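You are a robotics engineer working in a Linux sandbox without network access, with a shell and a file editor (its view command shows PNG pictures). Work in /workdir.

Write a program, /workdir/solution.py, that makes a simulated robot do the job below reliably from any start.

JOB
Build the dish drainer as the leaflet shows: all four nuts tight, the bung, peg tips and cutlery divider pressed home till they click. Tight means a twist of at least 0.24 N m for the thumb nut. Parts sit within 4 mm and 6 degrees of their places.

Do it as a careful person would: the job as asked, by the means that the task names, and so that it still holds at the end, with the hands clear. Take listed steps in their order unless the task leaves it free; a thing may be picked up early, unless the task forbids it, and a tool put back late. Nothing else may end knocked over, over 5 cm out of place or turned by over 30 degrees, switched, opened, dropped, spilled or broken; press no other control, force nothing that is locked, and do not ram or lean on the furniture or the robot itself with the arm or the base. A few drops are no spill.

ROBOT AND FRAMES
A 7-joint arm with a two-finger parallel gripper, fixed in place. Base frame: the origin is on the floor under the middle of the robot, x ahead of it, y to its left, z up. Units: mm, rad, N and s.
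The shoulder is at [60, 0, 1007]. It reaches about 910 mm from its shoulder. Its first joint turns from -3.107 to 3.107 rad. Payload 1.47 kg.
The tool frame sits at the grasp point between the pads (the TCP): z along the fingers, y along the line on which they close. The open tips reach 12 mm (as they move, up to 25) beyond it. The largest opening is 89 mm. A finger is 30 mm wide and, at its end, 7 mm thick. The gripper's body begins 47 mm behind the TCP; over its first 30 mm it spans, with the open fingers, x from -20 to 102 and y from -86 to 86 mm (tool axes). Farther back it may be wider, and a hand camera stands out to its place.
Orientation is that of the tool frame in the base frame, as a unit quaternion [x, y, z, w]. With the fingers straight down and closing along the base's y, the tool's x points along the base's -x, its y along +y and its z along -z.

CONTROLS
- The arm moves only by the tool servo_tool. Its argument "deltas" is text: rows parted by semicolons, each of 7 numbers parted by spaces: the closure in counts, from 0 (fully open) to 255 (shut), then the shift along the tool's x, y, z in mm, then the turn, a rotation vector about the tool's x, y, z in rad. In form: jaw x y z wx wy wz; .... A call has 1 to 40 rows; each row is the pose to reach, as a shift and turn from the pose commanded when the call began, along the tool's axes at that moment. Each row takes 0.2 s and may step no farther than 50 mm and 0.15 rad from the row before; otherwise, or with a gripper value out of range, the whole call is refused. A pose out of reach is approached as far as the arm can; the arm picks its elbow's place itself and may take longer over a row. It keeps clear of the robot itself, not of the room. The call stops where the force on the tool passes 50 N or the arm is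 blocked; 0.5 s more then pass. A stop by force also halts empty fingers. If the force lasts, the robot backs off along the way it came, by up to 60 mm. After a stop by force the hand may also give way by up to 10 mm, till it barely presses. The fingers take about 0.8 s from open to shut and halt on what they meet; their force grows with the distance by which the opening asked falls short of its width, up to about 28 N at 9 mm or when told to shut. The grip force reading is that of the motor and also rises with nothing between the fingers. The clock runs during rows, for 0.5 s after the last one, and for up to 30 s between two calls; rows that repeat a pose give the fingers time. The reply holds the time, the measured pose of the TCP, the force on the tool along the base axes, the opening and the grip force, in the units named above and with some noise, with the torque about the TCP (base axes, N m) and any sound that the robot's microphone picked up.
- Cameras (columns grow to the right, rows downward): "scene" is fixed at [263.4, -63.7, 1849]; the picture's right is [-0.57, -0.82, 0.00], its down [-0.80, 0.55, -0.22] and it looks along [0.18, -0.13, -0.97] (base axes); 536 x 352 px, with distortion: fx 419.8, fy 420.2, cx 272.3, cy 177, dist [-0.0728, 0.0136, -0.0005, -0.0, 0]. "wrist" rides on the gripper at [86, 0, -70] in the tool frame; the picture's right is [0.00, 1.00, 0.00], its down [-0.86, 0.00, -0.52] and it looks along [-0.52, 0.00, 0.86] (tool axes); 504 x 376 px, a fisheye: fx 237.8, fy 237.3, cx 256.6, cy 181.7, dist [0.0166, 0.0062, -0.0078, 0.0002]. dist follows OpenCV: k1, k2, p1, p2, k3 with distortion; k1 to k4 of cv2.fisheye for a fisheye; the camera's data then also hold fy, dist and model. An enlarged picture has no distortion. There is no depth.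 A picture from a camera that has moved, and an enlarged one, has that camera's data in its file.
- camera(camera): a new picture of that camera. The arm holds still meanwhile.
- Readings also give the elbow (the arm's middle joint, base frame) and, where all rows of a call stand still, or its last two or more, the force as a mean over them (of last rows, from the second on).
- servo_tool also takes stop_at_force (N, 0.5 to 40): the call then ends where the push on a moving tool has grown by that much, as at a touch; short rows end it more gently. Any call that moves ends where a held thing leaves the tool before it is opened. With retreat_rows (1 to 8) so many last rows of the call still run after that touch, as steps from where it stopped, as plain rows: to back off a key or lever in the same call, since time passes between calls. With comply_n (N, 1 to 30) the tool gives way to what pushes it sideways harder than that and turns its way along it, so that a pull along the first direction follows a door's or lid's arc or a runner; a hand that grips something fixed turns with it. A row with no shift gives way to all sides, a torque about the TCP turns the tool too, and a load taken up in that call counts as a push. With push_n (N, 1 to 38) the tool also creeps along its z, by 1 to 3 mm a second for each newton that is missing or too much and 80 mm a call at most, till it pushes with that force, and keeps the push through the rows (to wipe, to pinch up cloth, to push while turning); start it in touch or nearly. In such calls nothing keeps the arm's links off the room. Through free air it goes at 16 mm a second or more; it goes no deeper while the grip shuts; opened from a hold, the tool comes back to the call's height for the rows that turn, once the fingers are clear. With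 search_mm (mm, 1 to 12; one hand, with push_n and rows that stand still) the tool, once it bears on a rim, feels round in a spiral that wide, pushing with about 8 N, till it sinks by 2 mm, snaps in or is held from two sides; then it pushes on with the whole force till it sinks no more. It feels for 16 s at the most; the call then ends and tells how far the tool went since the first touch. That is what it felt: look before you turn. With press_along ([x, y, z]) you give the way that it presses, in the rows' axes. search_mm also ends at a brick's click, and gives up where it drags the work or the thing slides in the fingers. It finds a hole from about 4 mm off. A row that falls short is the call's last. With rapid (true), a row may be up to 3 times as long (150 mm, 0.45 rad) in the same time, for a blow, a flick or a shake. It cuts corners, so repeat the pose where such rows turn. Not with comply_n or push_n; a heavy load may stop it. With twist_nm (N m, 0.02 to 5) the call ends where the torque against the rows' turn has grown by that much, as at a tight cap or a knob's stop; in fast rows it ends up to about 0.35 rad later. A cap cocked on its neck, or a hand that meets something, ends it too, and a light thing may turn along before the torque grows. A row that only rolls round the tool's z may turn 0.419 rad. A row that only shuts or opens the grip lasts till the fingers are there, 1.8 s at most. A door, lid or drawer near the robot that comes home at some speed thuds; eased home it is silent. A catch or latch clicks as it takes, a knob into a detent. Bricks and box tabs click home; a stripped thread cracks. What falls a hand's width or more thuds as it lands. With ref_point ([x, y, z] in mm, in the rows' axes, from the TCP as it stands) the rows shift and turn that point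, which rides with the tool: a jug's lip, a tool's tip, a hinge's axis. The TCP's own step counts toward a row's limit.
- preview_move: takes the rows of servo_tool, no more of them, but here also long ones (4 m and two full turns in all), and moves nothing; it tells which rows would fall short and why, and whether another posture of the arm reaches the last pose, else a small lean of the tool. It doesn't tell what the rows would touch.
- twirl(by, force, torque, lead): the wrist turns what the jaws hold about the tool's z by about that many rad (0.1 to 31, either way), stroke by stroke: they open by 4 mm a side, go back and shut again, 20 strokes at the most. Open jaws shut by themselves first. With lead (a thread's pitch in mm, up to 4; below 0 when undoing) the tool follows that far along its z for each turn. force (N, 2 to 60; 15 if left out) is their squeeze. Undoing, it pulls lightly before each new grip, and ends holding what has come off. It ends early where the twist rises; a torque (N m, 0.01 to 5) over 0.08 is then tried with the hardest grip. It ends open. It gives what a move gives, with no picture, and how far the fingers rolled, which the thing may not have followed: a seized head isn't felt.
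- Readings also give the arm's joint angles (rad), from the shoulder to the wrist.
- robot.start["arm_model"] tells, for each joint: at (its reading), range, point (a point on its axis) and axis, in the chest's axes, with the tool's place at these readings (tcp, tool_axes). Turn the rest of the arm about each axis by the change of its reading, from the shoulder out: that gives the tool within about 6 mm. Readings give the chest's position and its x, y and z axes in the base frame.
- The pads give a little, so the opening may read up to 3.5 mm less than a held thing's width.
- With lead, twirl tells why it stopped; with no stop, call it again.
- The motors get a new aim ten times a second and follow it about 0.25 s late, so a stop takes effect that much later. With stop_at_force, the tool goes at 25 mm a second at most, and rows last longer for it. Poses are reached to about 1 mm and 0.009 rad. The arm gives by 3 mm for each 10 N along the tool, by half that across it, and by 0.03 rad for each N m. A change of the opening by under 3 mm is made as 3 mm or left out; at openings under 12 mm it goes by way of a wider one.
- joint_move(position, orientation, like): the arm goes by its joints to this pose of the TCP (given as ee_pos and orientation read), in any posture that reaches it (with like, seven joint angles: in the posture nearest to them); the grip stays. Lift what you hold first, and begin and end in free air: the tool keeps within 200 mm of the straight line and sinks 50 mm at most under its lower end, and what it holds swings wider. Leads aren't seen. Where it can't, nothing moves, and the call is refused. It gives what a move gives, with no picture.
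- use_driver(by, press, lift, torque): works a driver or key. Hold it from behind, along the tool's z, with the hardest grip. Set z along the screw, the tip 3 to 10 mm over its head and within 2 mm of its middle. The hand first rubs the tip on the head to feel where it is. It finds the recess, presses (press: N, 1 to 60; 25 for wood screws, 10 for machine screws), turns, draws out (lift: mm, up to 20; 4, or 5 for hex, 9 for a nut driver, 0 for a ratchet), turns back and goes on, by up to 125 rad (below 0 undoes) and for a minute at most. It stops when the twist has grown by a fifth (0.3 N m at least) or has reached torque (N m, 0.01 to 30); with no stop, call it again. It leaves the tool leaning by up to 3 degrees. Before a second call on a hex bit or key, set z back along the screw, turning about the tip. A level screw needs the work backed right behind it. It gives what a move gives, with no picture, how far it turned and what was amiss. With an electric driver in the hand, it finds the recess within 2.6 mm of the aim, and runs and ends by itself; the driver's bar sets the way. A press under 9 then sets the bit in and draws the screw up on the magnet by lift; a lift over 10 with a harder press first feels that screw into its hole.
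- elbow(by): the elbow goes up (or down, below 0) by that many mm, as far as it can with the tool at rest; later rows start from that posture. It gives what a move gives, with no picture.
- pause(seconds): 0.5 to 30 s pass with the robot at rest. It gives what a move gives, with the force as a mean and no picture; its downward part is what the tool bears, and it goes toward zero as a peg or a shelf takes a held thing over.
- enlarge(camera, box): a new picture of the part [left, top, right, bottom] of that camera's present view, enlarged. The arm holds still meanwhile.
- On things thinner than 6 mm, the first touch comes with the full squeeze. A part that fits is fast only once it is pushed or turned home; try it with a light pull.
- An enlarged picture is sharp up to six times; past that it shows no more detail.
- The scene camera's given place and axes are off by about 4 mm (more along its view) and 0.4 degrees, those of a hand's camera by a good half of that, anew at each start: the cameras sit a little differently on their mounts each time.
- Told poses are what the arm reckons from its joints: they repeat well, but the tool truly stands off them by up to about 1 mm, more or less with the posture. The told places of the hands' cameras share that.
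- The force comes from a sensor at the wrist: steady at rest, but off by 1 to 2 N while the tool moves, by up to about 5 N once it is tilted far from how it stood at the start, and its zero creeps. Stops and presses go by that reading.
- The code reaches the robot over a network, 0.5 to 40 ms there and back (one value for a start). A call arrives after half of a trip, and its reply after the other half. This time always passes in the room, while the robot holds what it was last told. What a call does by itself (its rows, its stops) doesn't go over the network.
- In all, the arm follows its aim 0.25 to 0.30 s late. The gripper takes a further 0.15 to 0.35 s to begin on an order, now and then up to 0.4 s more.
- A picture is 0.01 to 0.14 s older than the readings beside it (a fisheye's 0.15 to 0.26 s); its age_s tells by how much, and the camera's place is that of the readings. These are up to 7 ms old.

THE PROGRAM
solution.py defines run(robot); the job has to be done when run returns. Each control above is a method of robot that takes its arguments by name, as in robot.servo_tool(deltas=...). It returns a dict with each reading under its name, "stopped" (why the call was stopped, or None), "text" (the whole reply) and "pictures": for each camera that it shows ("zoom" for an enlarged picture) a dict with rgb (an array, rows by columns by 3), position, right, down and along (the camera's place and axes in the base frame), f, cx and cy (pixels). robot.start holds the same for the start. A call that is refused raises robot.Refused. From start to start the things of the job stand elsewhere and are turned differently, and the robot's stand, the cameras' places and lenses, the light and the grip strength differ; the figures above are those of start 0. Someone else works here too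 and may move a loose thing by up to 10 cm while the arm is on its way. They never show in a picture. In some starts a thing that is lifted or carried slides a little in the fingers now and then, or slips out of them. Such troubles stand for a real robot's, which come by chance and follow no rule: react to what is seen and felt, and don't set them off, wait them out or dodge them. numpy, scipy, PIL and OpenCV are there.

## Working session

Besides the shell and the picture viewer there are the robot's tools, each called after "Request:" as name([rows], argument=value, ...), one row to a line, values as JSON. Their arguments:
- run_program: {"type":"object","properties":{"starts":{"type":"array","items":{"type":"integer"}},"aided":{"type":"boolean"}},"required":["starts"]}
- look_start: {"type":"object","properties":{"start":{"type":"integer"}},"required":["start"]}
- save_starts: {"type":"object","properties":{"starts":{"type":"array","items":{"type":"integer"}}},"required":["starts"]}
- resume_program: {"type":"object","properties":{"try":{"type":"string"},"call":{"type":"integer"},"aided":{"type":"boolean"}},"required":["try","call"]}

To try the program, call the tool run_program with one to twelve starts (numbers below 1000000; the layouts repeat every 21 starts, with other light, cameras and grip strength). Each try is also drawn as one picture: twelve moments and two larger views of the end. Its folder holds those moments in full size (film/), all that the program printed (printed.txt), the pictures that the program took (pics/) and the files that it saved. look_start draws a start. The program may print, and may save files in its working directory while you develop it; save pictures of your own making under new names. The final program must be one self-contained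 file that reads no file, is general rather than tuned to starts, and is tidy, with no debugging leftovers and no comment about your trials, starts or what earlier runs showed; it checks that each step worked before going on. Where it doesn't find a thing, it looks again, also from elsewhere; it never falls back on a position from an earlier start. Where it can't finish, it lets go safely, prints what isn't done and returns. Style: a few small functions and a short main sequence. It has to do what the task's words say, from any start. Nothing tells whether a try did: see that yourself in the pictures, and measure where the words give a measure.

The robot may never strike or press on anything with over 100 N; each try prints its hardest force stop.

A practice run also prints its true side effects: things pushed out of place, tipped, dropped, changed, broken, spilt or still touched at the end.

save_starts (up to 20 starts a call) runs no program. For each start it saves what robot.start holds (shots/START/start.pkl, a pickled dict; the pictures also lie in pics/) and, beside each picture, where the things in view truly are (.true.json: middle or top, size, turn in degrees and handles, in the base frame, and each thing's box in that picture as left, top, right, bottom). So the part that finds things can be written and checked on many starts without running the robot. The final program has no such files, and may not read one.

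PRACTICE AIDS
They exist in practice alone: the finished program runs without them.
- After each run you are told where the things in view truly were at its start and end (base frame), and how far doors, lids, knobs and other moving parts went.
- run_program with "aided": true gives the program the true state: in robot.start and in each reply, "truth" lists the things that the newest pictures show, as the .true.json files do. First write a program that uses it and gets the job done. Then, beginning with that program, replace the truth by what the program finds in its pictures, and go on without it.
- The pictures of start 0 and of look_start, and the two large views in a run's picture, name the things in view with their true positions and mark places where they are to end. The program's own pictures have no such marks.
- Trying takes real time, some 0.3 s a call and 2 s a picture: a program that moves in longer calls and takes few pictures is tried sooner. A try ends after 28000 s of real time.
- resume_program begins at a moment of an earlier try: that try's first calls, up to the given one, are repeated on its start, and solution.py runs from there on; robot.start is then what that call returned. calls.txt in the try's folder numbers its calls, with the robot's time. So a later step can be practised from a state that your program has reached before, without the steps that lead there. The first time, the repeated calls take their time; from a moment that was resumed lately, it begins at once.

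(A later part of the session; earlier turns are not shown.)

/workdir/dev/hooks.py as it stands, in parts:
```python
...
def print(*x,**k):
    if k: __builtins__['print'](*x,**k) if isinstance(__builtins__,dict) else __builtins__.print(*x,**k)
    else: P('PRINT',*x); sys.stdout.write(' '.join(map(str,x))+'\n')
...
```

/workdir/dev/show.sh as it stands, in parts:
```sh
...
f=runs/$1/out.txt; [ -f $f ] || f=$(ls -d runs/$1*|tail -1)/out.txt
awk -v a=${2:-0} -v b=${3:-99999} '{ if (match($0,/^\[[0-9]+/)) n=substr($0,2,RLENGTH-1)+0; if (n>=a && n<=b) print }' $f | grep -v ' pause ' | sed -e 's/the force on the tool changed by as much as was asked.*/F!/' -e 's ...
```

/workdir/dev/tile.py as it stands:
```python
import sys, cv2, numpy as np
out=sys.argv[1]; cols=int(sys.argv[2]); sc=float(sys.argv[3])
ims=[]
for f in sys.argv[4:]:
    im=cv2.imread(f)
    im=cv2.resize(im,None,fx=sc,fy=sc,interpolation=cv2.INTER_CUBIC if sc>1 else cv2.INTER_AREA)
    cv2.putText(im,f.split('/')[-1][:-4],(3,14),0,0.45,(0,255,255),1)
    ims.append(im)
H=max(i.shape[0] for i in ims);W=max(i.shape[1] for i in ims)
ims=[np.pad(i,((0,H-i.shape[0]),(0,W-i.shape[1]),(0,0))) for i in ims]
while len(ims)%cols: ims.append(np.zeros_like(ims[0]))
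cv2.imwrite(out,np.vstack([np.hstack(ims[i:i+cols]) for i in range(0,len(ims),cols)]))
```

Request:
run_program(starts=[128,129,130,131,132,133,134,135,136,137,138,139])

```text
start 128: the program ran to its end; ended at 1144 s after 734 calls; force stops 0; side effects: none; picture: runs/055_start128/film.png
truly, at the start (base frame, mm): dish drainer base middle [530.0, -153.0, 761.0], turned -86.0 degrees; bamboo rail middle [523.0, 65.0, 749.0], turned 179.0 degrees; bamboo rail middle [529.0, 131.0, 749.0], turned 3.0 degrees; plate hoop middle [482.0, -431.0, 795.0], turned -84.0 degrees; plate hoop middle [486.0, -466.0, 795.0], turned -84.0 degrees; plate hoop middle [490.0, -502.0, 795.0], turned -84.0 degrees; plate hoop middle [493.0, -533.0, 795.0], turned -84.0 degrees; plate hoop middle [497.0, -574.0, 795.0], turned -84.0 degrees; glass peg middle [583.0, -430.0, 801.0], turned -84.0 degrees; glass peg middle [589.0, -489.0, 801.0], turned -84.0 degrees; glass peg middle [595.0, -549.0, 801.0], turned -84.0 degrees; cutlery cup middle [505.0, 305.0, 790.0], turned -157.0 degrees; drain bung middle [373.0, -148.0, 753.0], turned -84.0 degrees; thumb nut middle [314.0, 155.0, 748.0], turned -136.0 degrees; thumb nut middle [365.0, -434.0, 748.0], turned -35.0 degrees; thumb nut middle [359.0, -265.0, 748.0], turned 164.0 degrees
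truly, at the end (base frame, mm): dish drainer base middle [530.0, -154.0, 761.0], turned -86.0 degrees; bamboo rail middle [542.0, -153.0, 762.0], turned 94.0 degrees; bamboo rail middle [452.0, -159.0, 762.0], turned -86.0 degrees; plate hoop middle [495.0, -122.0, 804.0], turned -86.0 degrees; plate hoop middle [493.0, -84.0, 804.0], turned -86.0 degrees; plate hoop middle [498.0, -156.0, 804.0], turned -86.0 degrees; plate hoop middle [500.0, -192.0, 804.0], turned -86.0 degrees; plate hoop middle [501.0, -227.0, 804.0], turned 94.0 degrees; glass peg middle [596.0, -31.0, 810.0], turned -25.0 degrees; glass peg middle [601.0, -102.0, 810.0], turned -86.0 degrees; glass peg middle [606.0, -174.0, 810.0], turned -101.0 degrees; cutlery cup middle [611.0, -253.0, 803.0], turned 132.0 degrees; drain bung middle [498.0, -174.0, 767.0], turned -90.0 degrees; thumb nut middle [444.0, -39.0, 779.0], turned 177.0 degrees; thumb nut middle [550.0, -273.0, 779.0], turned 99.0 degrees; thumb nut middle [533.0, -33.0, 779.0], turned -156.0 degrees
trying again: the bung has moved in the fingers
trying again: the hoop did not go in
trying again: the hoop has moved in the fingers
trying again: the hoop has moved in the fingers

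start 129: the program ran to its end; ended at 1114 s after 705 calls; force stops 0; side effects: none; picture: runs/055_start129/film.png
truly, at the start (base frame, mm): dish drainer base middle [506.0, 443.0, 761.0], turned -48.0 degrees; bamboo rail middle [330.0, 550.0, 749.0], turned 45.0 degrees; bamboo rail middle [273.0, 573.0, 749.0], turned 43.0 degrees; plate hoop middle [658.0, 183.0, 795.0], turned -37.0 degrees; plate hoop middle [687.0, 161.0, 795.0], turned -37.0 degrees; plate hoop middle [715.0, 139.0, 795.0], turned -37.0 degrees; plate hoop middle [740.0, 120.0, 795.0], turned -37.0 degrees; plate hoop middle [773.0, 96.0, 795.0], turned -37.0 degrees; glass peg middle [726.0, 256.0, 801.0], turned -37.0 degrees; glass peg middle [774.0, 220.0, 801.0], turned -37.0 degrees; glass peg middle [822.0, 184.0, 801.0], turned -37.0 degrees; cutlery cup middle [74.0, 697.0, 790.0], turned 0.0 degrees; drain bung middle [633.0, 38.0, 753.0], turned -166.0 degrees; thumb nut middle [424.0, 267.0, 748.0], turned -132.0 degrees; thumb nut middle [278.0, 382.0, 748.0], turned 55.0 degrees; thumb nut middle [344.0, 386.0, 748.0], turned 173.0 degrees
truly, at the end (base frame, mm): dish drainer base middle [506.0, 442.0, 761.0], turned -48.0 degrees; bamboo rail middle [448.0, 389.0, 762.0], turned 132.0 degrees; bamboo rail middle [515.0, 451.0, 762.0], turned -48.0 degrees; plate hoop middle [457.0, 447.0, 804.0], turned -47.0 degrees; plate hoop middle [435.0, 472.0, 804.0], turned -47.0 degrees; plate hoop middle [482.0, 420.0, 804.0], turned -48.0 degrees; plate hoop middle [506.0, 393.0, 804.0], turned -47.0 degrees; plate hoop middle [530.0, 367.0, 804.0], turned 133.0 degrees; glass peg middle [482.0, 579.0, 810.0], turned 12.0 degrees; glass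 peg middle [531.0, 526.0, 810.0], turned 27.0 degrees; glass peg middle [579.0, 473.0, 810.0], turned 13.0 degrees; cutlery cup middle [633.0, 414.0, 803.0], turned -93.0 degrees; drain bung middle [494.0, 407.0, 767.0], turned -94.0 degrees; thumb nut middle [596.0, 361.0, 779.0], turned -124.0 degrees; thumb nut middle [434.0, 539.0, 779.0], turned 45.0 degrees; thumb nut middle [368.0, 478.0, 779.0], turned 178.0 degrees

start 130: the program ran to its end; ended at 1151 s after 725 calls; force stops 0; side effects: none; picture: runs/055_start130/film.png
truly, at the start (base frame, mm): dish drainer base middle [417.0, 325.0, 761.0], turned -45.0 degrees; bamboo rail middle [307.0, 674.0, 749.0], turned 39.0 degrees; bamboo rail middle [233.0, 434.0, 749.0], turned 42.0 degrees; plate hoop middle [605.0, 106.0, 795.0], turned -47.0 degrees; plate hoop middle [629.0, 80.0, 795.0], turned -47.0 degrees; plate hoop middle [654.0, 53.0, 795.0], turned -47.0 degrees; plate hoop middle [675.0, 30.0, 795.0], turned -47.0 degrees; plate hoop middle [703.0, 0.0, 795.0], turned -47.0 degrees; glass peg middle [685.0, 167.0, 801.0], turned -47.0 degrees; glass peg middle [725.0, 123.0, 801.0], turned -47.0 degrees; glass peg middle [766.0, 79.0, 801.0], turned -47.0 degrees; cutlery cup middle [57.0, 452.0, 790.0], turned -100.0 degrees; drain bung middle [487.0, 9.0, 753.0], turned 157.0 degrees; thumb nut middle [392.0, 99.0, 748.0], turned -83.0 degrees; thumb nut middle [194.0, 472.0, 748.0], turned -46.0 degrees; thumb nut middle [477.0, 99.0, 748.0], turned -50.0 degrees
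truly, at the end (base frame, mm): dish drainer base middle [416.0, 324.0, 761.0], turned -45.0 degrees; bamboo rail middle [360.0, 269.0, 762.0], turned -45.0 degrees; bamboo rail middle [425.0, 333.0, 762.0], turned -45.0 degrees; plate hoop middle [392.0, 301.0, 804.0], turned -46.0 degrees; plate hoop middle [368.0, 327.0, 804.0], turned -45.0 degrees; plate hoop middle [442.0, 251.0, 804.0], turned -46.0 degrees; plate hoop middle [418.0, 275.0, 804.0], turned -45.0 degrees; plate hoop middle [343.0, 352.0, 804.0], turned -45.0 degrees; glass peg middle [437.0, 409.0, 810.0], turned 29.0 degrees; glass peg middle [387.0, 460.0, 810.0], turned 29.0 degrees; glass peg middle [488.0, 358.0, 810.0], turned -15.0 degrees; cutlery cup middle [543.0, 300.0, 803.0], turned 155.0 degrees; drain bung middle [405.0, 288.0, 767.0], turned -143.0 degrees; thumb nut middle [509.0, 247.0, 779.0], turned -75.0 degrees; thumb nut middle [341.0, 418.0, 779.0], turned -68.0 degrees; thumb nut middle [445.0, 184.0, 779.0], turned 23.0 degrees
trying again: the nut slipped out of the fingers
trying again: the hoop has moved in the fingers
trying again: the hoop has moved in the fingers

start 131: the program ran to its end; ended at 1108 s after 707 calls; force stops 0; side effects: none; picture: runs/055_start131/film.png
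truly, at the start (base frame, mm): dish drainer base middle [534.0, 296.0, 761.0], turned -52.0 degrees; bamboo rail middle [308.0, 372.0, 749.0], turned 52.0 degrees; bamboo rail middle [269.0, 431.0, 749.0], turned 46.0 degrees; plate hoop middle [618.0, 64.0, 795.0], turned -49.0 degrees; plate hoop middle [642.0, 37.0, 795.0], turned -49.0 degrees; plate hoop middle [665.0, 9.0, 795.0], turned -49.0 degrees; plate hoop middle [685.0, -15.0, 795.0], turned -49.0 degrees; plate hoop middle [712.0, -45.0, 795.0], turned -49.0 degrees; glass peg middle [700.0, 122.0, 801.0], turned -49.0 degrees; glass peg middle [739.0, 76.0, 801.0], turned -49.0 degrees; glass peg middle [779.0, 31.0, 801.0], turned -49.0 degrees; cutlery cup middle [328.0, 583.0, 790.0], turned -145.0 degrees; drain bung middle [463.0, 73.0, 753.0], turned -95.0 degrees; thumb nut middle [176.0, 435.0, 748.0], turned -132.0 degrees; thumb nut middle [393.0, 163.0, 748.0], turned -83.0 degrees; thumb nut middle [574.0, -64.0, 748.0], turned -113.0 degrees
truly, at the end (base frame, mm): dish drainer base middle [533.0, 296.0, 761.0], turned -52.0 degrees; bamboo rail middle [542.0, 303.0, 762.0], turned 128.0 degrees; bamboo rail middle [472.0, 248.0, 762.0], turned -52.0 degrees; plate hoop middle [506.0, 277.0, 804.0], turned -52.0 degrees; plate hoop middle [486.0, 302.0, 804.0], turned -52.0 degrees; plate hoop middle [552.0, 218.0, 804.0], turned -52.0 degrees; plate hoop middle [529.0, 247.0, 804.0], turned -52.0 degrees; plate hoop middle [462.0, 332.0, 804.0], turned -52.0 degrees; glass peg middle [563.0, 378.0, 810.0], turned 23.0 degrees; glass peg middle [519.0, 434.0, 810.0], turned 9.0 degrees; glass peg middle [608.0, 321.0, 810.0], turned -52.0 degrees; cutlery cup middle [657.0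, 258.0, 803.0], turned 149.0 degrees; drain bung middle [518.0, 261.0, 767.0], turned -87.0 degrees; thumb nut middle [546.0, 153.0, 779.0], turned 170.0 degrees; thumb nut middle [468.0, 397.0, 779.0], turned -81.0 degrees; thumb nut middle [617.0, 209.0, 779.0], turned 38.0 degrees

start 132: the program ran to its end; ended at 1181 s after 756 calls; force stops 0; side effects: none; picture: runs/055_start132/film.png
truly, at the start (base frame, mm): dish drainer base middle [537.0, 259.0, 761.0], turned -44.0 degrees; bamboo rail middle [450.0, 519.0, 749.0], turned -129.0 degrees; bamboo rail middle [313.0, 483.0, 749.0], turned 50.0 degrees; plate hoop middle [681.0, 90.0, 795.0], turned -43.0 degrees; plate hoop middle [707.0, 65.0, 795.0], turned -43.0 degrees; plate hoop middle [733.0, 41.0, 795.0], turned -43.0 degrees; plate hoop middle [756.0, 19.0, 795.0], turned -43.0 degrees; plate hoop middle [786.0, -9.0, 795.0], turned -43.0 degrees; glass peg middle [757.0, 156.0, 801.0], turned -43.0 degrees; glass peg middle [800.0, 115.0, 801.0], turned -43.0 degrees; glass peg middle [844.0, 74.0, 801.0], turned -43.0 degrees; cutlery cup middle [158.0, 619.0, 790.0], turned 95.0 degrees; drain bung middle [401.0, 130.0, 753.0], turned -14.0 degrees; thumb nut middle [340.0, 355.0, 748.0], turned -57.0 degrees; thumb nut middle [269.0, 223.0, 748.0], turned -62.0 degrees; thumb nut middle [629.0, -38.0, 748.0], turned 162.0 degrees
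truly, at the end (base frame, mm): dish drainer base middle [536.0, 258.0, 761.0], turned -44.0 degrees; bamboo rail middle [545.0, 267.0, 762.0], turned 136.0 degrees; bamboo rail middle [482.0, 202.0, 762.0], turned -44.0 degrees; plate hoop middle [488.0, 259.0, 804.0], turned -44.0 degrees; plate hoop middle [463.0, 283.0, 804.0], turned -44.0 degrees; plate hoop middle [513.0, 234.0, 804.0], turned -44.0 degrees; plate hoop middle [539.0, 209.0, 804.0], turned 136.0 degrees; plate hoop middle [565.0, 184.0, 804.0], turned 136.0 degrees; glass peg middle [503.0, 394.0, 810.0], turned 1.0 degrees; glass peg middle [556.0, 344.0, 810.0], turned 1.0 degrees; glass peg middle [607.0, 293.0, 810.0], turned 16.0 degrees; cutlery cup middle [665.0, 238.0, 803.0], turned 5.0 degrees; drain bung middle [526.0, 222.0, 767.0], turned 2.0 degrees; thumb nut middle [458.0, 350.0, 779.0], turned -63.0 degrees; thumb nut middle [396.0, 285.0, 779.0], turned -65.0 degrees; thumb nut middle [569.0, 118.0, 779.0], turned -70.0 degrees
trying again: the rail slipped out of the fingers
trying again: the tip is not as it was

start 133: the program ran to its end; ended at 1098 s after 704 calls; force stops 0; side effects: none; picture: runs/055_start133/film.png
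truly, at the start (base frame, mm): dish drainer base middle [414.0, 364.0, 761.0], turned -42.0 degrees; bamboo rail middle [262.0, 492.0, 749.0], turned 42.0 degrees; bamboo rail middle [217.0, 519.0, 749.0], turned 43.0 degrees; plate hoop middle [649.0, 217.0, 795.0], turned -47.0 degrees; plate hoop middle [674.0, 191.0, 795.0], turned -47.0 degrees; plate hoop middle [699.0, 165.0, 795.0], turned -47.0 degrees; plate hoop middle [721.0, 142.0, 795.0], turned -47.0 degrees; plate hoop middle [749.0, 113.0, 795.0], turned -47.0 degrees; glass peg middle [729.0, 279.0, 801.0], turned -47.0 degrees; glass peg middle [770.0, 235.0, 801.0], turned -47.0 degrees; glass peg middle [811.0, 192.0, 801.0], turned -47.0 degrees; cutlery cup middle [179.0, 670.0, 790.0], turned 63.0 degrees; drain bung middle [609.0, 270.0, 753.0], turned 49.0 degrees; thumb nut middle [213.0, 267.0, 748.0], turned 35.0 degrees; thumb nut middle [430.0, 113.0, 748.0], turned 34.0 degrees; thumb nut middle [257.0, 229.0, 748.0], turned 137.0 degrees
truly, at the end (base frame, mm): dish drainer base middle [413.0, 362.0, 761.0], turned -42.0 degrees; bamboo rail middle [361.0, 305.0, 762.0], turned -42.0 degrees; bamboo rail middle [421.0, 372.0, 762.0], turned -42.0 degrees; plate hoop middle [364.0, 362.0, 804.0], turned -42.0 degrees; plate hoop middle [338.0, 387.0, 804.0], turned -42.0 degrees; plate hoop middle [445.0, 290.0, 804.0], turned -42.0 degrees; plate hoop middle [388.0, 340.0, 804.0], turned -42.0 degrees; plate hoop middle [416.0, 315.0, 804.0], turned -42.0 degrees; glass peg middle [376.0, 497.0, 810.0], turned 2.0 degrees; glass peg middle [429.0, 449.0, 810.0], turned -12.0 degrees; glass peg middle [483.0, 400.0, 810.0], turned 3.0 degrees; cutlery cup middle [542.0,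 346.0, 803.0], turned -10.0 degrees; drain bung middle [405.0, 326.0, 767.0], turned -41.0 degrees; thumb nut middle [272.0, 385.0, 779.0], turned 32.0 degrees; thumb nut middle [511.0, 291.0, 779.0], turned 47.0 degrees; thumb nut middle [332.0, 452.0, 779.0], turned 148.0 degrees
trying again: the bung is not as it was

start 134: the program ran to its end; ended at 1157 s after 743 calls; force stops 0; side effects: none; picture: runs/055_start134/film.png
truly, at the start (base frame, mm): dish drainer base middle [459.0, -183.0, 761.0], turned -89.0 degrees; bamboo rail middle [422.0, 5.0, 749.0], turned 0.0 degrees; bamboo rail middle [531.0, 55.0, 749.0], turned -175.0 degrees; plate hoop middle [416.0, -448.0, 795.0], turned -92.0 degrees; plate hoop middle [414.0, -484.0, 795.0], turned -92.0 degrees; plate hoop middle [413.0, -520.0, 795.0], turned -92.0 degrees; plate hoop middle [411.0, -551.0, 795.0], turned -92.0 degrees; plate hoop middle [410.0, -592.0, 795.0], turned -92.0 degrees; glass peg middle [515.0, -462.0, 801.0], turned -92.0 degrees; glass peg middle [513.0, -522.0, 801.0], turned -92.0 degrees; glass peg middle [510.0, -582.0, 801.0], turned -92.0 degrees; cutlery cup middle [473.0, 187.0, 790.0], turned 100.0 degrees; drain bung middle [239.0, -481.0, 753.0], turned -88.0 degrees; thumb nut middle [259.0, -314.0, 748.0], turned -94.0 degrees; thumb nut middle [294.0, 73.0, 748.0], turned 115.0 degrees; thumb nut middle [237.0, -234.0, 748.0], turned 104.0 degrees
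truly, at the end (base frame, mm): dish drainer base middle [458.0, -182.0, 761.0], turned -89.0 degrees; bamboo rail middle [380.0, -184.0, 762.0], turned -89.0 degrees; bamboo rail middle [470.0, -182.0, 762.0], turned 91.0 degrees; plate hoop middle [425.0, -147.0, 804.0], turned -89.0 degrees; plate hoop middle [425.0, -111.0, 804.0], turned -90.0 degrees; plate hoop middle [426.0, -255.0, 804.0], turned -89.0 degrees; plate hoop middle [426.0, -219.0, 804.0], turned -90.0 degrees; plate hoop middle [426.0, -184.0, 804.0], turned -89.0 degrees; glass peg middle [531.0, -63.0, 810.0], turned -44.0 degrees; glass peg middle [532.0, -135.0, 810.0], turned -74.0 degrees; glass peg middle [533.0, -207.0, 810.0], turned -89.0 degrees; cutlery cup middle [535.0, -287.0, 803.0], turned 26.0 degrees; drain bung middle [425.0, -201.0, 767.0], turned -43.0 degrees; thumb nut middle [472.0, -302.0, 779.0], turned -130.0 degrees; thumb nut middle [378.0, -64.0, 779.0], turned 78.0 degrees; thumb nut middle [468.0, -62.0, 779.0], turned 160.0 degrees
trying again: the hoop did not go in

start 135: the program ran to its end; ended at 1093 s after 704 calls; force stops 0; side effects: none; picture: runs/055_start135/film.png
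truly, at the start (base frame, mm): dish drainer base middle [527.0, 320.0, 761.0], turned -49.0 degrees; bamboo rail middle [382.0, 463.0, 749.0], turned 47.0 degrees; bamboo rail middle [277.0, 471.0, 749.0], turned 38.0 degrees; plate hoop middle [623.0, 65.0, 795.0], turned -37.0 degrees; plate hoop middle [652.0, 44.0, 795.0], turned -37.0 degrees; plate hoop middle [680.0, 22.0, 795.0], turned -37.0 degrees; plate hoop middle [705.0, 3.0, 795.0], turned -37.0 degrees; plate hoop middle [738.0, -21.0, 795.0], turned -37.0 degrees; glass peg middle [691.0, 139.0, 801.0], turned -37.0 degrees; glass peg middle [739.0, 103.0, 801.0], turned -37.0 degrees; glass peg middle [787.0, 67.0, 801.0], turned -37.0 degrees; cutlery cup middle [191.0, 528.0, 790.0], turned 0.0 degrees; drain bung middle [609.0, -80.0, 753.0], turned 54.0 degrees; thumb nut middle [291.0, 281.0, 748.0], turned 80.0 degrees; thumb nut middle [459.0, 148.0, 748.0], turned -115.0 degrees; thumb nut middle [509.0, 82.0, 748.0], turned 56.0 degrees
truly, at the end (base frame, mm): dish drainer base middle [527.0, 319.0, 761.0], turned -49.0 degrees; bamboo rail middle [536.0, 327.0, 762.0], turned -49.0 degrees; bamboo rail middle [468.0, 268.0, 762.0], turned -49.0 degrees; plate hoop middle [502.0, 298.0, 804.0], turned -48.0 degrees; plate hoop middle [478.0, 325.0, 804.0], turned -49.0 degrees; plate hoop middle [550.0, 243.0, 804.0], turned -49.0 degrees; plate hoop middle [524.0, 273.0, 804.0], turned -49.0 degrees; plate hoop middle [454.0, 351.0, 804.0], turned -49.0 degrees; glass peg middle [504.0, 457.0, 810.0], turned 12.0 degrees; glass peg middle [552.0, 403.0, 810.0], turned -33.0 degrees; glass peg middle [600.0, 349.0, 810.0], turned -49.0 degrees; cutlery cup middle [652.0, 290.0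, 803.0], turned -78.0 degrees; drain bung middle [514.0, 284.0, 767.0], turned -174.0 degrees; thumb nut middle [456.0, 417.0, 779.0], turned 116.0 degrees; thumb nut middle [548.0, 178.0, 779.0], turned -122.0 degrees; thumb nut middle [615.0, 237.0, 779.0], turned 35.0 degrees

start 136: the program ran to its end; ended at 1262 s after 805 calls; force stops 0; side effects: none; picture: runs/055_start136/film.png
truly, at the start (base frame, mm): dish drainer base middle [464.0, -190.0, 761.0], turned -87.0 degrees; bamboo rail middle [481.0, 3.0, 749.0], turned -1.0 degrees; bamboo rail middle [477.0, 107.0, 749.0], turned -6.0 degrees; plate hoop middle [393.0, -461.0, 795.0], turned -87.0 degrees; plate hoop middle [395.0, -497.0, 795.0], turned -87.0 degrees; plate hoop middle [396.0, -533.0, 795.0], turned -87.0 degrees; plate hoop middle [398.0, -564.0, 795.0], turned -87.0 degrees; plate hoop middle [400.0, -605.0, 795.0], turned -87.0 degrees; glass peg middle [493.0, -466.0, 801.0], turned -87.0 degrees; glass peg middle [496.0, -525.0, 801.0], turned -87.0 degrees; glass peg middle [499.0, -585.0, 801.0], turned -87.0 degrees; cutlery cup middle [423.0, 203.0, 790.0], turned -143.0 degrees; drain bung middle [397.0, -665.0, 753.0], turned -26.0 degrees; thumb nut middle [281.0, -165.0, 748.0], turned -163.0 degrees; thumb nut middle [300.0, -386.0, 748.0], turned -49.0 degrees; thumb nut middle [280.0, -60.0, 748.0], turned 33.0 degrees
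truly, at the end (base frame, mm): dish drainer base middle [462.0, -190.0, 761.0], turned -87.0 degrees; bamboo rail middle [475.0, -189.0, 762.0], turned -87.0 degrees; bamboo rail middle [385.0, -194.0, 762.0], turned -87.0 degrees; plate hoop middle [427.0, -156.0, 804.0], turned -87.0 degrees; plate hoop middle [426.0, -123.0, 804.0], turned -87.0 degrees; plate hoop middle [430.0, -192.0, 804.0], turned -86.0 degrees; plate hoop middle [434.0, -264.0, 804.0], turned -87.0 degrees; plate hoop middle [432.0, -228.0, 804.0], turned -87.0 degrees; glass peg middle [534.0, -140.0, 810.0], turned -87.0 degrees; glass peg middle [530.0, -68.0, 810.0], turned -43.0 degrees; glass peg middle [538.0, -212.0, 810.0], turned -72.0 degrees; cutlery cup middle [543.0, -291.0, 803.0], turned 131.0 degrees; drain bung middle [431.0, -210.0, 767.0], turned 38.0 degrees; thumb nut middle [392.0, -315.0, 779.0], turned 133.0 degrees; thumb nut middle [482.0, -309.0, 779.0], turned -50.0 degrees; thumb nut middle [377.0, -75.0, 779.0], turned 28.0 degrees
trying again: the bung has moved in the fingers
trying again: the rail slipped out of the fingers
trying again: the rail slipped out of the fingers
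trying again: the tip slipped out of the fingers
trying again: the tip is not as it was

start 137: the program ran to its end; ended at 1161 s after 743 calls; force stops 0; side effects: none; picture: runs/055_start137/film.png
truly, at the start (base frame, mm): dish drainer base middle [499.0, -117.0, 761.0], turned -90.0 degrees; bamboo rail middle [544.0, 107.0, 749.0], turned -178.0 degrees; bamboo rail middle [311.0, 274.0, 749.0], turned 92.0 degrees; plate hoop middle [451.0, -423.0, 795.0], turned -96.0 degrees; plate hoop middle [447.0, -459.0, 795.0], turned -96.0 degrees; plate hoop middle [444.0, -495.0, 795.0], turned -96.0 degrees; plate hoop middle [441.0, -526.0, 795.0], turned -96.0 degrees; plate hoop middle [437.0, -567.0, 795.0], turned -96.0 degrees; glass peg middle [549.0, -443.0, 801.0], turned -96.0 degrees; glass peg middle [544.0, -502.0, 801.0], turned -96.0 degrees; glass peg middle [538.0, -562.0, 801.0], turned -96.0 degrees; cutlery cup middle [416.0, 211.0, 790.0], turned -5.0 degrees; drain bung middle [329.0, -185.0, 753.0], turned 169.0 degrees; thumb nut middle [303.0, -45.0, 748.0], turned 43.0 degrees; thumb nut middle [314.0, -367.0, 748.0], turned 133.0 degrees; thumb nut middle [414.0, -313.0, 748.0], turned -122.0 degrees
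truly, at the end (base frame, mm): dish drainer base middle [497.0, -117.0, 761.0], turned -90.0 degrees; bamboo rail middle [509.0, -118.0, 762.0], turned 90.0 degrees; bamboo rail middle [419.0, -117.0, 762.0], turned -90.0 degrees; plate hoop middle [464.0, -117.0, 804.0], turned -90.0 degrees; plate hoop middle [464.0, -81.0, 804.0], turned -90.0 degrees; plate hoop middle [464.0, -189.0, 804.0], turned -90.0 degrees; plate hoop middle [464.0, -154.0, 804.0], turned -90.0 degrees; plate hoop middle [464.0, -45.0, 804.0], turned -90.0 degrees; glass peg middle [571.0, 1.0, 810.0], turned -29.0 degrees; glass peg middle [571.0, -71.0, 810.0], turned -75.0 degrees; glass peg middle [571.0, -143.0, 810.0], turned -104.0 degrees; cutlery cup middle [572.0, -223.0, 803.0], turned -79.0 degrees; drain bung middle [464.0, -135.0, 767.0], turned -175.0 degrees; thumb nut middle [508.0, 3.0, 779.0], turned 50.0 degrees; thumb nut middle [419.0, -238.0, 779.0], turned 168.0 degrees; thumb nut middle [509.0, -237.0, 779.0], turned -111.0 degrees
trying again: the hoop did not go in
trying again: the hoop did not go in
trying again: the hoop did not go in
trying again: the hoop did not go in
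trying again: the hoop did not go in

start 138: the program ran to its end; ended at 1113 s after 728 calls; force stops 0; side effects: none; picture: runs/055_start138/film.png
truly, at the start (base frame, mm): dish drainer base middle [473.0, 411.0, 761.0], turned -53.0 degrees; bamboo rail middle [246.0, 495.0, 749.0], turned -143.0 degrees; bamboo rail middle [226.0, 629.0, 749.0], turned 56.0 degrees; plate hoop middle [597.0, 155.0, 795.0], turned -42.0 degrees; plate hoop middle [623.0, 131.0, 795.0], turned -42.0 degrees; plate hoop middle [650.0, 107.0, 795.0], turned -42.0 degrees; plate hoop middle [673.0, 86.0, 795.0], turned -42.0 degrees; plate hoop middle [703.0, 58.0, 795.0], turned -42.0 degrees; glass peg middle [671.0, 223.0, 801.0], turned -42.0 degrees; glass peg middle [716.0, 182.0, 801.0], turned -42.0 degrees; glass peg middle [760.0, 142.0, 801.0], turned -42.0 degrees; cutlery cup middle [20.0, 637.0, 790.0], turned 66.0 degrees; drain bung middle [503.0, 50.0, 753.0], turned -8.0 degrees; thumb nut middle [258.0, 363.0, 748.0], turned -63.0 degrees; thumb nut middle [470.0, 176.0, 748.0], turned 123.0 degrees; thumb nut middle [381.0, 229.0, 748.0], turned 155.0 degrees
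truly, at the end (base frame, mm): dish drainer base middle [473.0, 410.0, 761.0], turned -53.0 degrees; bamboo rail middle [482.0, 417.0, 762.0], turned -53.0 degrees; bamboo rail middle [411.0, 363.0, 762.0], turned 127.0 degrees; plate hoop middle [447.0, 390.0, 804.0], turned -53.0 degrees; plate hoop middle [425.0, 419.0, 804.0], turned -53.0 degrees; plate hoop middle [490.0, 333.0, 804.0], turned -53.0 degrees; plate hoop middle [468.0, 362.0, 804.0], turned -53.0 degrees; plate hoop middle [403.0, 448.0, 804.0], turned -53.0 degrees; glass peg middle [505.0, 492.0, 810.0], turned 22.0 degrees; glass peg middle [461.0, 549.0, 810.0], turned 22.0 degrees; glass peg middle [548.0, 434.0, 810.0], turned 22.0 degrees; cutlery cup middle [596.0, 370.0, 803.0], turned -47.0 degrees; drain bung middle [457.0, 376.0, 767.0], turned 73.0 degrees; thumb nut middle [410.0, 513.0, 779.0], turned -77.0 degrees; thumb nut middle [483.0, 267.0, 779.0], turned 106.0 degrees; thumb nut middle [555.0, 321.0, 779.0], turned 157.0 degrees

start 139: the program ran to its end; ended at 1188 s after 769 calls; force stops 0; side effects: none; picture: runs/055_start139/film.png
truly, at the start (base frame, mm): dish drainer base middle [466.0, 335.0, 761.0], turned -45.0 degrees; bamboo rail middle [317.0, 470.0, 749.0], turned 47.0 degrees; bamboo rail middle [230.0, 529.0, 749.0], turned 35.0 degrees; plate hoop middle [615.0, 109.0, 795.0], turned -52.0 degrees; plate hoop middle [638.0, 81.0, 795.0], turned -52.0 degrees; plate hoop middle [660.0, 53.0, 795.0], turned -52.0 degrees; plate hoop middle [679.0, 28.0, 795.0], turned -52.0 degrees; plate hoop middle [705.0, -4.0, 795.0], turned -52.0 degrees; glass peg middle [700.0, 164.0, 801.0], turned -52.0 degrees; glass peg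 middle [737.0, 117.0, 801.0], turned -52.0 degrees; glass peg middle [774.0, 69.0, 801.0], turned -52.0 degrees; cutlery cup middle [190.0, 629.0, 790.0], turned -149.0 degrees; drain bung middle [363.0, 121.0, 753.0], turned -159.0 degrees; thumb nut middle [536.0, 126.0, 748.0], turned -54.0 degrees; thumb nut middle [313.0, 166.0, 748.0], turned -66.0 degrees; thumb nut middle [305.0, 232.0, 748.0], turned 73.0 degrees
truly, at the end (base frame, mm): dish drainer base middle [465.0, 334.0, 761.0], turned -45.0 degrees; bamboo rail middle [474.0, 342.0, 762.0], turned -45.0 degrees; bamboo rail middle [410.0, 278.0, 762.0], turned -45.0 degrees; plate hoop middle [443.0, 309.0, 804.0], turned -45.0 degrees; plate hoop middle [417.0, 336.0, 804.0], turned -45.0 degrees; plate hoop middle [494.0, 259.0, 804.0], turned -45.0 degrees; plate hoop middle [469.0, 284.0, 804.0], turned -45.0 degrees; plate hoop middle [391.0, 361.0, 804.0], turned -45.0 degrees; glass peg middle [433.0, 470.0, 810.0], turned 16.0 degrees; glass peg middle [485.0, 419.0, 810.0], turned -29.0 degrees; glass peg middle [536.0, 369.0, 810.0], turned -59.0 degrees; cutlery cup middle [592.0, 312.0, 803.0], turned 121.0 degrees; drain bung middle [455.0, 298.0, 767.0], turned -144.0 degrees; thumb nut middle [495.0, 194.0, 779.0], turned -169.0 degrees; thumb nut middle [325.0, 363.0, 779.0], turned -59.0 degrees; thumb nut middle [388.0, 427.0, 779.0], turned 66.0 degrees
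trying again: the rail did not go in
```

```bash
cd /workdir; cat > dev/sum.py <<'E'
import re,sys,glob
for d in sorted(glob.glob('runs/%s_start*'%sys.argv[1])):
    s=open(d+'/out.txt').read()
    m=max(sum(float(v)**2 for v in g)**.5 for g in re.findall(r' F (\S+) (\S+) (\S+) T',s))
    print(d[5:],'snaps',len(re.findall('heard: snap',s)),'twists',re.findall(r'TWIST (\S+)',s),'maxF %.0f'%m,set(re.findall(r'heard: (\w+)',s)))
E
python dev/sum.py 055; grep -n 'HOOP\|PRINT\|force on the tool\|chose hoop' runs/055_start137/out.txt | sed 's/ J[-0-9.,]*//; s/  */ /g' | grep -B9 -A2 'did not go in' | grep -v 'sight_held' | cut -c1-175 | head -40
```

```text
055_start128 snaps 5 twists ['0.35', '0.36', '0.35', '0.34'] maxF 27 {'snap'}
055_start129 snaps 5 twists ['0.35', '0.36', '0.35', '0.36'] maxF 35 {'snap'}
055_start130 snaps 5 twists ['0.36', '0.40', '0.36', '0.34'] maxF 35 {'snap'}
055_start131 snaps 5 twists ['0.37', '0.40', '0.38', '0.34'] maxF 36 {'snap'}
055_start132 snaps 5 twists ['0.35', '0.34', '0.34', '0.35'] maxF 38 {'snap'}
055_start133 snaps 5 twists ['0.41', '0.37', '0.35', '0.34'] maxF 29 {'snap'}
055_start134 snaps 5 twists ['0.34', '0.35', '0.39', '0.36'] maxF 28 {'snap'}
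055_start135 snaps 5 twists ['0.36', '0.38', '0.35', '0.38'] maxF 28 {'snap'}
055_start136 snaps 5 twists ['0.35', '0.35', '0.36', '0.37'] maxF 28 {'snap'}
055_start137 snaps 5 twists ['0.40', '0.34', '0.41', '0.36'] maxF 39 {'snap'}
055_start138 snaps 5 twists ['0.35', '0.36', '0.39', '0.37'] maxF 37 {'snap'}
055_start139 snaps 5 twists ['0.34', '0.39', '0.35', '0.41'] maxF 34 {'snap'}
457:[387 608] servo 16 255 -0.0223 -1.42 30 0 -0 0 {'stop_at_force': 6} > 464.9 -81.1 848.6 F -0.4 -0.2 -0.1 T -0.01 w 12.0 stopped in row 15: the force on the tool changed by
462:[391 611] fit inspect HOOP [86] 0.82 at [463.76 -80.98 752.34] d [ 0.12 0.27 -0.46] [ 0.1 0.32 -0.11] 0.2s
464:[391 611] chose hoop [ 444. -492. 744.] polar [624.32 -0.81 -0. -0. ] at [ 0. 0. 97.] 2.0s
470:[395 618] chose hoop [ 451. -420. 744.] polar [573.92 -0.73 -0. -0. ] at [ 0. 0. 97.] 2.2s
474:[399 624] fit confirm HOOP [89] 0.82 at [ 451.45 -420.12 743.8 ] d [ 0.5 0.04 -0. ] [ 3. -0.04 -0.05] 0.3s
491:[413 650] servo 15 255 0.0498 -1.06 29.7 -0 -0 0 {'stop_at_force': 6} > 464.9 -118.0 867.2 F -0.3 0.3 0.8 T -0.05 w 12.0 stopped in row 6: the force on the tool changed by
493:[414 651] PRINT trying again: the hoop did not go in
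506:[424 664] servo 16 255 -0.0476 -1.12 30.6 -0 -0 0 {'stop_at_force': 6} > 465.2 -118.4 866.5 F 0.1 0.0 -0.8 T -0.03 w 12.0 stopped in row 6: the force on the tool changed b
508:[425 666] PRINT trying again: the hoop did not go in
--
521:[435 680] servo 15 255 -0.298 -1.17 29.8 -0 0 0 {'stop_at_force': 6} > 465.6 -117.4 850.4 F -0.4 0.1 0.8 T -0.3 w 12.0 stopped in row 14: the force on the tool changed by 
526:[439 684] fit inspect HOOP [105] 0.78 at [ 464.24 -116.75 752.51] d [ 0.1 0.42 -0.29] [ 0.04 0.15 -0.04] 0.2s
528:[439 684] chose hoop [ 444. -492. 744.] polar [624.14 -0.81 -0. -0. ] at [ 0. 0. 97.] 1.1s
534:[443 690] chose hoop [ 441. -528. 744.] polar [650.94 -0.85 -0. -0. ] at [ 0. 0. 97.] 1.3s
538:[447 695] fit confirm HOOP [108] 0.84 at [ 440.87 -528.21 743.8 ] d [ 0.16 -0.21 -0. ] [-2.49 -0.01 -0.08] 0.3s
556:[462 722] servo 16 255 -0.108 1.86 30.2 -0 0 -0 {'stop_at_force': 6} > 464.9 -153.3 866.0 F 0.2 0.0 0.2 T -0.04 w 11.7 stopped in row 6: the force on the tool changed by a
558:[463 724] PRINT trying again: the hoop did not go in
571:[473 737] servo 16 255 -0.385 1.83 30.2 -0 0 0 {'stop_at_force': 6} > 464.6 -153.7 866.3 F -0.2 -0.4 0.2 T 0.0 w 11.7 stopped in row 6: the force on the tool changed by as
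573:[474 738] PRINT trying again: the hoop did not go in
586:[484 752] servo 15 255 -0.561 1.84 29.8 0 0 0 {'stop_at_force': 6} > 466.8 -153.2 866.2 F 0.2 -0.4 0.1 T -0.01 w 11.7 stopped in row 6: the force on the tool changed by as
588:[485 753] PRINT trying again: the hoop did not go in
```

```bash
cd /workdir; python dev/tile.py /tmp/t.png 4 0.9 $(for d in runs/055_start*; do ls $d/pics/*_wrist.png | sort -t/ -k4 -n | tail -1; done)
```

```text
(no output)
```

View /tmp/t.png

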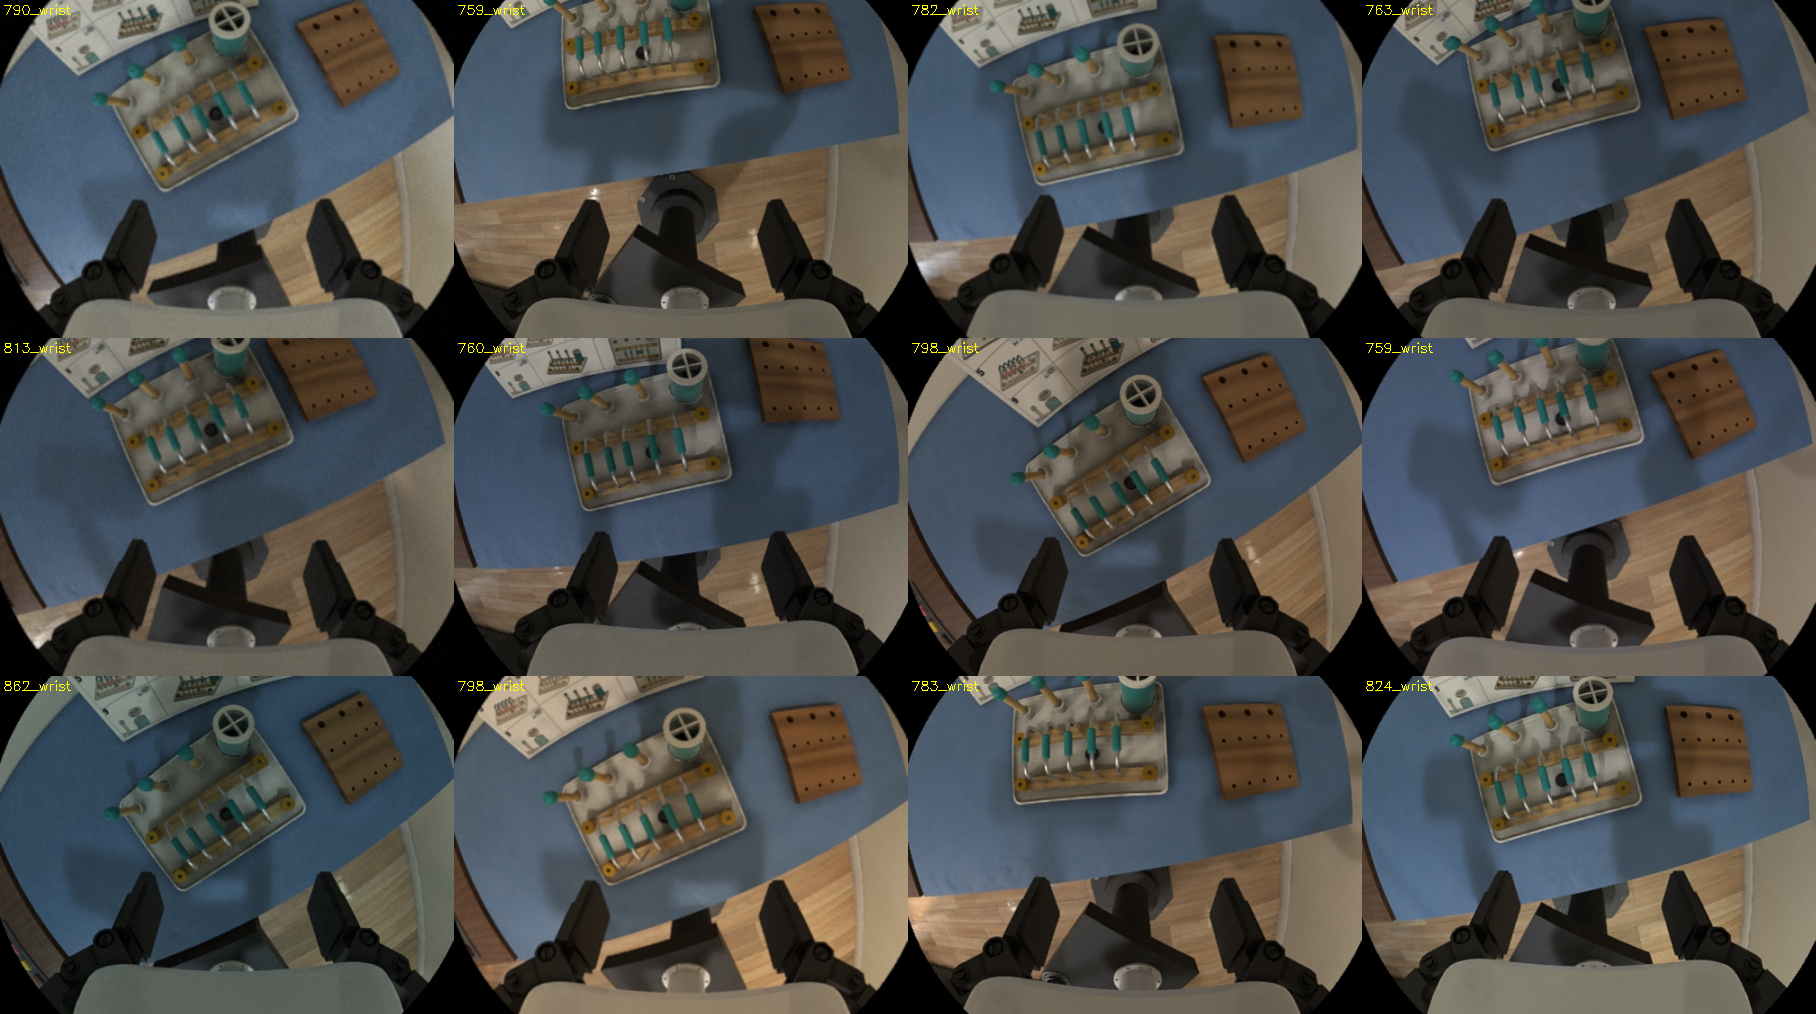

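```bash
cd /workdir; sed -n '539,603p' runs/055_start137/out.txt | sed 's/ J[-0-9.,]*//; s/  */ /g' | grep -v 'pause\|WAY\|BASE' | cut -c1-150
```

```text
[448 696] servo 1 199 0.155 -3.71 5.07 0.0006 0.0006 0.0023 > 441.8 -523.6 875.2 F 0.2 -0.3 -0.1 T -0.01 w 19.5
[449 697] servo 1 199 -0.901 1.09 -0 0 -0 0.0087 > 440.0 -525.3 874.6 F -0.2 -0.1 -0.1 T -0.02 w 19.5
[450 699] servo 7 199 0 0 34.1 0 -0 0 {'stop_at_force': 8} > 440.8 -524.9 841.1 F 0.1 -0.4 0.1 T -0.03 w 19.5
[451 700] servo 1 255 0 0 0 0 0 0 > 440.5 -524.6 840.3 F 0.0 -0.4 -0.1 T -0.01 w 12.0
[452 701] servo 4 255 0 0 -24 0 0 0 > 439.9 -525.5 865.0 F 0.1 -0.3 -0.7 T -0.03 w 12.0
[453 711] servo 27 255 -15.6 -373 -113 0.0474 -0.003 -0.111 > 461.8 -152.5 978.9 F 0.1 -0.6 -0.7 T -0.01 w 11.7
[456 716] servo 4 255 0.426 4.16 90.6 -0.0014 -0.0001 0.0012 {'stop_at_force': 8} > 462.5 -152.4 887.8 F 0.4 -0.3 -1.0 T -0.01 w 11.7
[458 717] fit sight_held HOOP [110] 0.55 at [ 462.21 -153.47 791.68] d [-1.13 -1.4 0.17] [-0.8 0.23 0.06] 0.1s
[458 717] fit sight_held HOOP [111] 0.51 at [ 463.28 -153.57 792.35] d [-0.07 -1.5 0.84] [-0.9 0.05 0.01] 0.0s
[458 717] fit sight_held HOOP [112] 0.60 at [ 456.97 -153.17 790.56] d [-6.37 -1.1 -0.95] [-0.69 2.41 0.26] 1.6s
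[459 717] fit sight_seat ? [113] 0.76 at [ 464.06 -152.94 752.8 ] d [ 0.23 -0.46 0. ] [-0. 0. -0.01] 0.1s
[460 720] servo 1 255 1.2 1.26 16.3 0.0132 0.0033 0.002 > 463.9 -153.3 872.0 F 0.2 -0.3 -0.8 T -0.01 w 11.7
[461 720] servo 1 255 0 0 0 0 -0.0005 -0.0087 > 463.8 -153.1 871.5 F 0.2 -0.3 -0.9 T 0.0 w 11.7
[462 722] servo 16 255 -0.108 1.86 30.2 -0 0 -0 {'stop_at_force': 6} > 464.9 -153.3 866.0 F 0.2 0.0 0.2 T -0.04 w 11.7 stopped in row 6: the force on 
[463 724] servo 4 255 0.0729 -0.696 -11.2 0 0 -0 {'stop_at_force': 12} > 464.2 -152.9 877.0 F 0.1 -0.2 -0.8 T -0.03 w 11.7
[463 724] PRINT trying again: the hoop did not go in
[464 726] servo 6 255 -0.328 -7.01 -100 -0.0006 -0.0024 0.0088 > 463.4 -151.9 977.8 F 0.2 -0.3 -1.0 T -0.02 w 11.7
[467 731] servo 4 255 -0.0201 5.58 90.1 0.001 0.001 -0.0001 {'stop_at_force': 8} > 463.4 -152.0 886.9 F 0.1 -0.3 -0.8 T -0.01 w 11.7
[469 732] fit sight_held HOOP [115] 0.53 at [ 462.09 -152.46 790.81] d [-0.91 -0.06 -0.07] [0.06 0.52 0.18] 0.1s
[469 732] fit sight_held HOOP [116] 0.52 at [ 462.45 -152.39 790.75] d [-0.55 0. -0.12] [0.09 0.33 0.23] 0.0s
[469 732] fit sight_held HOOP [117] 0.59 at [ 456.97 -152.14 789.42] d [-6.04 0.26 -1.45] [0.23 2.48 0.39] 1.7s
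[470 732] fit sight_seat ? [118] 0.76 at [ 464.32 -153.02 752.8 ] d [ 0.34 -0.54 -0. ] [-0. -0. -0.] 0.1s
[471 735] servo 1 255 0.581 1.48 15.9 -0 0.0103 0.0027 > 464.1 -152.4 872.1 F 0.2 -0.4 -0.6 T -0.01 w 11.7
[472 735] servo 1 255 -0.0043 0.998 -0.0604 -0 0 -0 > 463.9 -154.1 871.6 F 0.2 -0.4 -0.8 T -0.02 w 11.7
[473 737] servo 16 255 -0.385 1.83 30.2 -0 0 0 {'stop_at_force': 6} > 464.6 -153.7 866.3 F -0.2 -0.4 0.2 T 0.0 w 11.7 stopped in row 6: the force on t
[474 738] servo 4 255 0.0907 -0.681 -11 0 0 -0 {'stop_at_force': 12} > 464.6 -153.7 877.7 F 0.2 -0.3 -0.9 T -0.02 w 11.7
[474 738] PRINT trying again: the hoop did not go in
[475 740] servo 6 255 0.324 -7.54 -100 -0.0016 0.0047 0.0032 > 462.7 -153.0 977.2 F 0.1 -0.3 -0.9 T -0.01 w 11.7
[478 746] servo 4 255 -1.26 5.35 90 -0.0005 -0.0023 -0.0017 {'stop_at_force': 8} > 462.7 -152.7 887.1 F 0.2 -0.5 -0.8 T -0.01 w 11.7
[480 747] fit sight_held HOOP [120] 0.58 at [ 462. -152.55 790.51] d [-0.81 -0.3 -0.09] [-0.07 0.35 0.05] 0.1s
[480 747] fit sight_held HOOP [121] 0.57 at [ 462.72 -153.03 790.59] d [-0.1 -0.78 -0. ] [-0.36 0.06 0.1 ] 0.0s
[480 747] fit sight_held HOOP [122] 0.62 at [ 457.07 -152.22 789.05] d [-5.75 0.03 -1.55] [0.06 2.23 0.29] 1.6s
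[481 747] fit sight_seat ? [123] 0.76 at [ 464.15 -153.23 752.8 ] d [ 0.18 -0.7 -0. ] [-0. 0. -0.01] 0.1s
[482 749] servo 1 255 2.74 1.56 15.8 0.0014 0.0062 -0.0013 > 466.2 -153.3 872.0 F 0.3 -0.7 -0.8 T -0.02 w 11.7
[483 750] servo 1 255 -0 0 0 0.0002 -0.0005 -0.0087 > 466.1 -152.9 871.3 F 0.2 -0.3 -0.8 T 0.0 w 11.7
[484 752] servo 15 255 -0.561 1.84 29.8 0 0 0 {'stop_at_force': 6} > 466.8 -153.2 866.2 F 0.2 -0.4 0.1 T -0.01 w 11.7 stopped in row 6: the force on t
[485 753] servo 4 255 0.206 -0.693 -11.2 0 -0 0 {'stop_at_force': 12} > 466.1 -152.7 877.6 F 0.1 -0.4 -0.9 T -0.02 w 11.7
[485 753] PRINT trying again: the hoop did not go in
[486 755] servo 6 255 -0.637 -7.19 -100 -0.0005 0.0009 0.0077 > 463.3 -152.0 977.6 F 0.4 0.2 -0.9 T -0.02 w 11.7
[489 760] servo 4 255 -2.03 5.63 90 -0.0001 -0.001 0.0003 {'stop_at_force': 8} > 462.9 -152.1 887.1 F 0.0 -0.3 -0.8 T 0.0 w 11.7
[491 761] fit sight_held HOOP [125] 0.60 at [ 462.32 -152.14 790.9 ] d [-0.77 0.21 -0.1 ] [0.18 0.42 0.15] 0.1s
[491 761] fit sight_held HOOP [126] 0.60 at [ 462.45 -152.14 790.84] d [-0.64 0.22 -0.17] [0.17 0.39 0.13] 0.0s
[491 761] fit sight_held HOOP [127] 0.63 at [ 459.11 -151.95 789.94] d [-3.98 0.4 -1.06] [0.27 1.67 0.23] 1.8s
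[492 761] fit sight_seat ? [128] 0.75 at [ 464.36 -153.1 752.8 ] d [ 0.36 -0.66 -0. ] [-0. -0. 0.02] 0.1s
[493 764] servo 1 255 -1.21 1.59 15.9 -0.0033 0.0064 0.0018 > 463.0 -153.1 872.1 F 0.0 -0.3 -0.7 T -0.01 w 11.7
[494 768] servo 16 255 -0.798 1.79 30.5 0 -0 0 {'stop_at_force': 6} > 463.0 -153.0 848.3 F 0.2 -0.4 0.1 T -0.02 w 12.0 stopped in row 15: the force on
[494 768] inserted hoop [-2.14 -0.5 -1.19] [-0.15 0.23 0.12]
[495 770] servo 1 199 0 0 0 0 0 0 > 462.8 -153.0 848.4 F 0.2 -0.3 -0.1 T -0.02 w 19.5
[496 771] servo 4 199 1.04 -2.63 -47 -0 0 -0 > 462.1 -152.9 895.4 F 0.1 -0.3 -0.2 T -0.02 w 19.5
```

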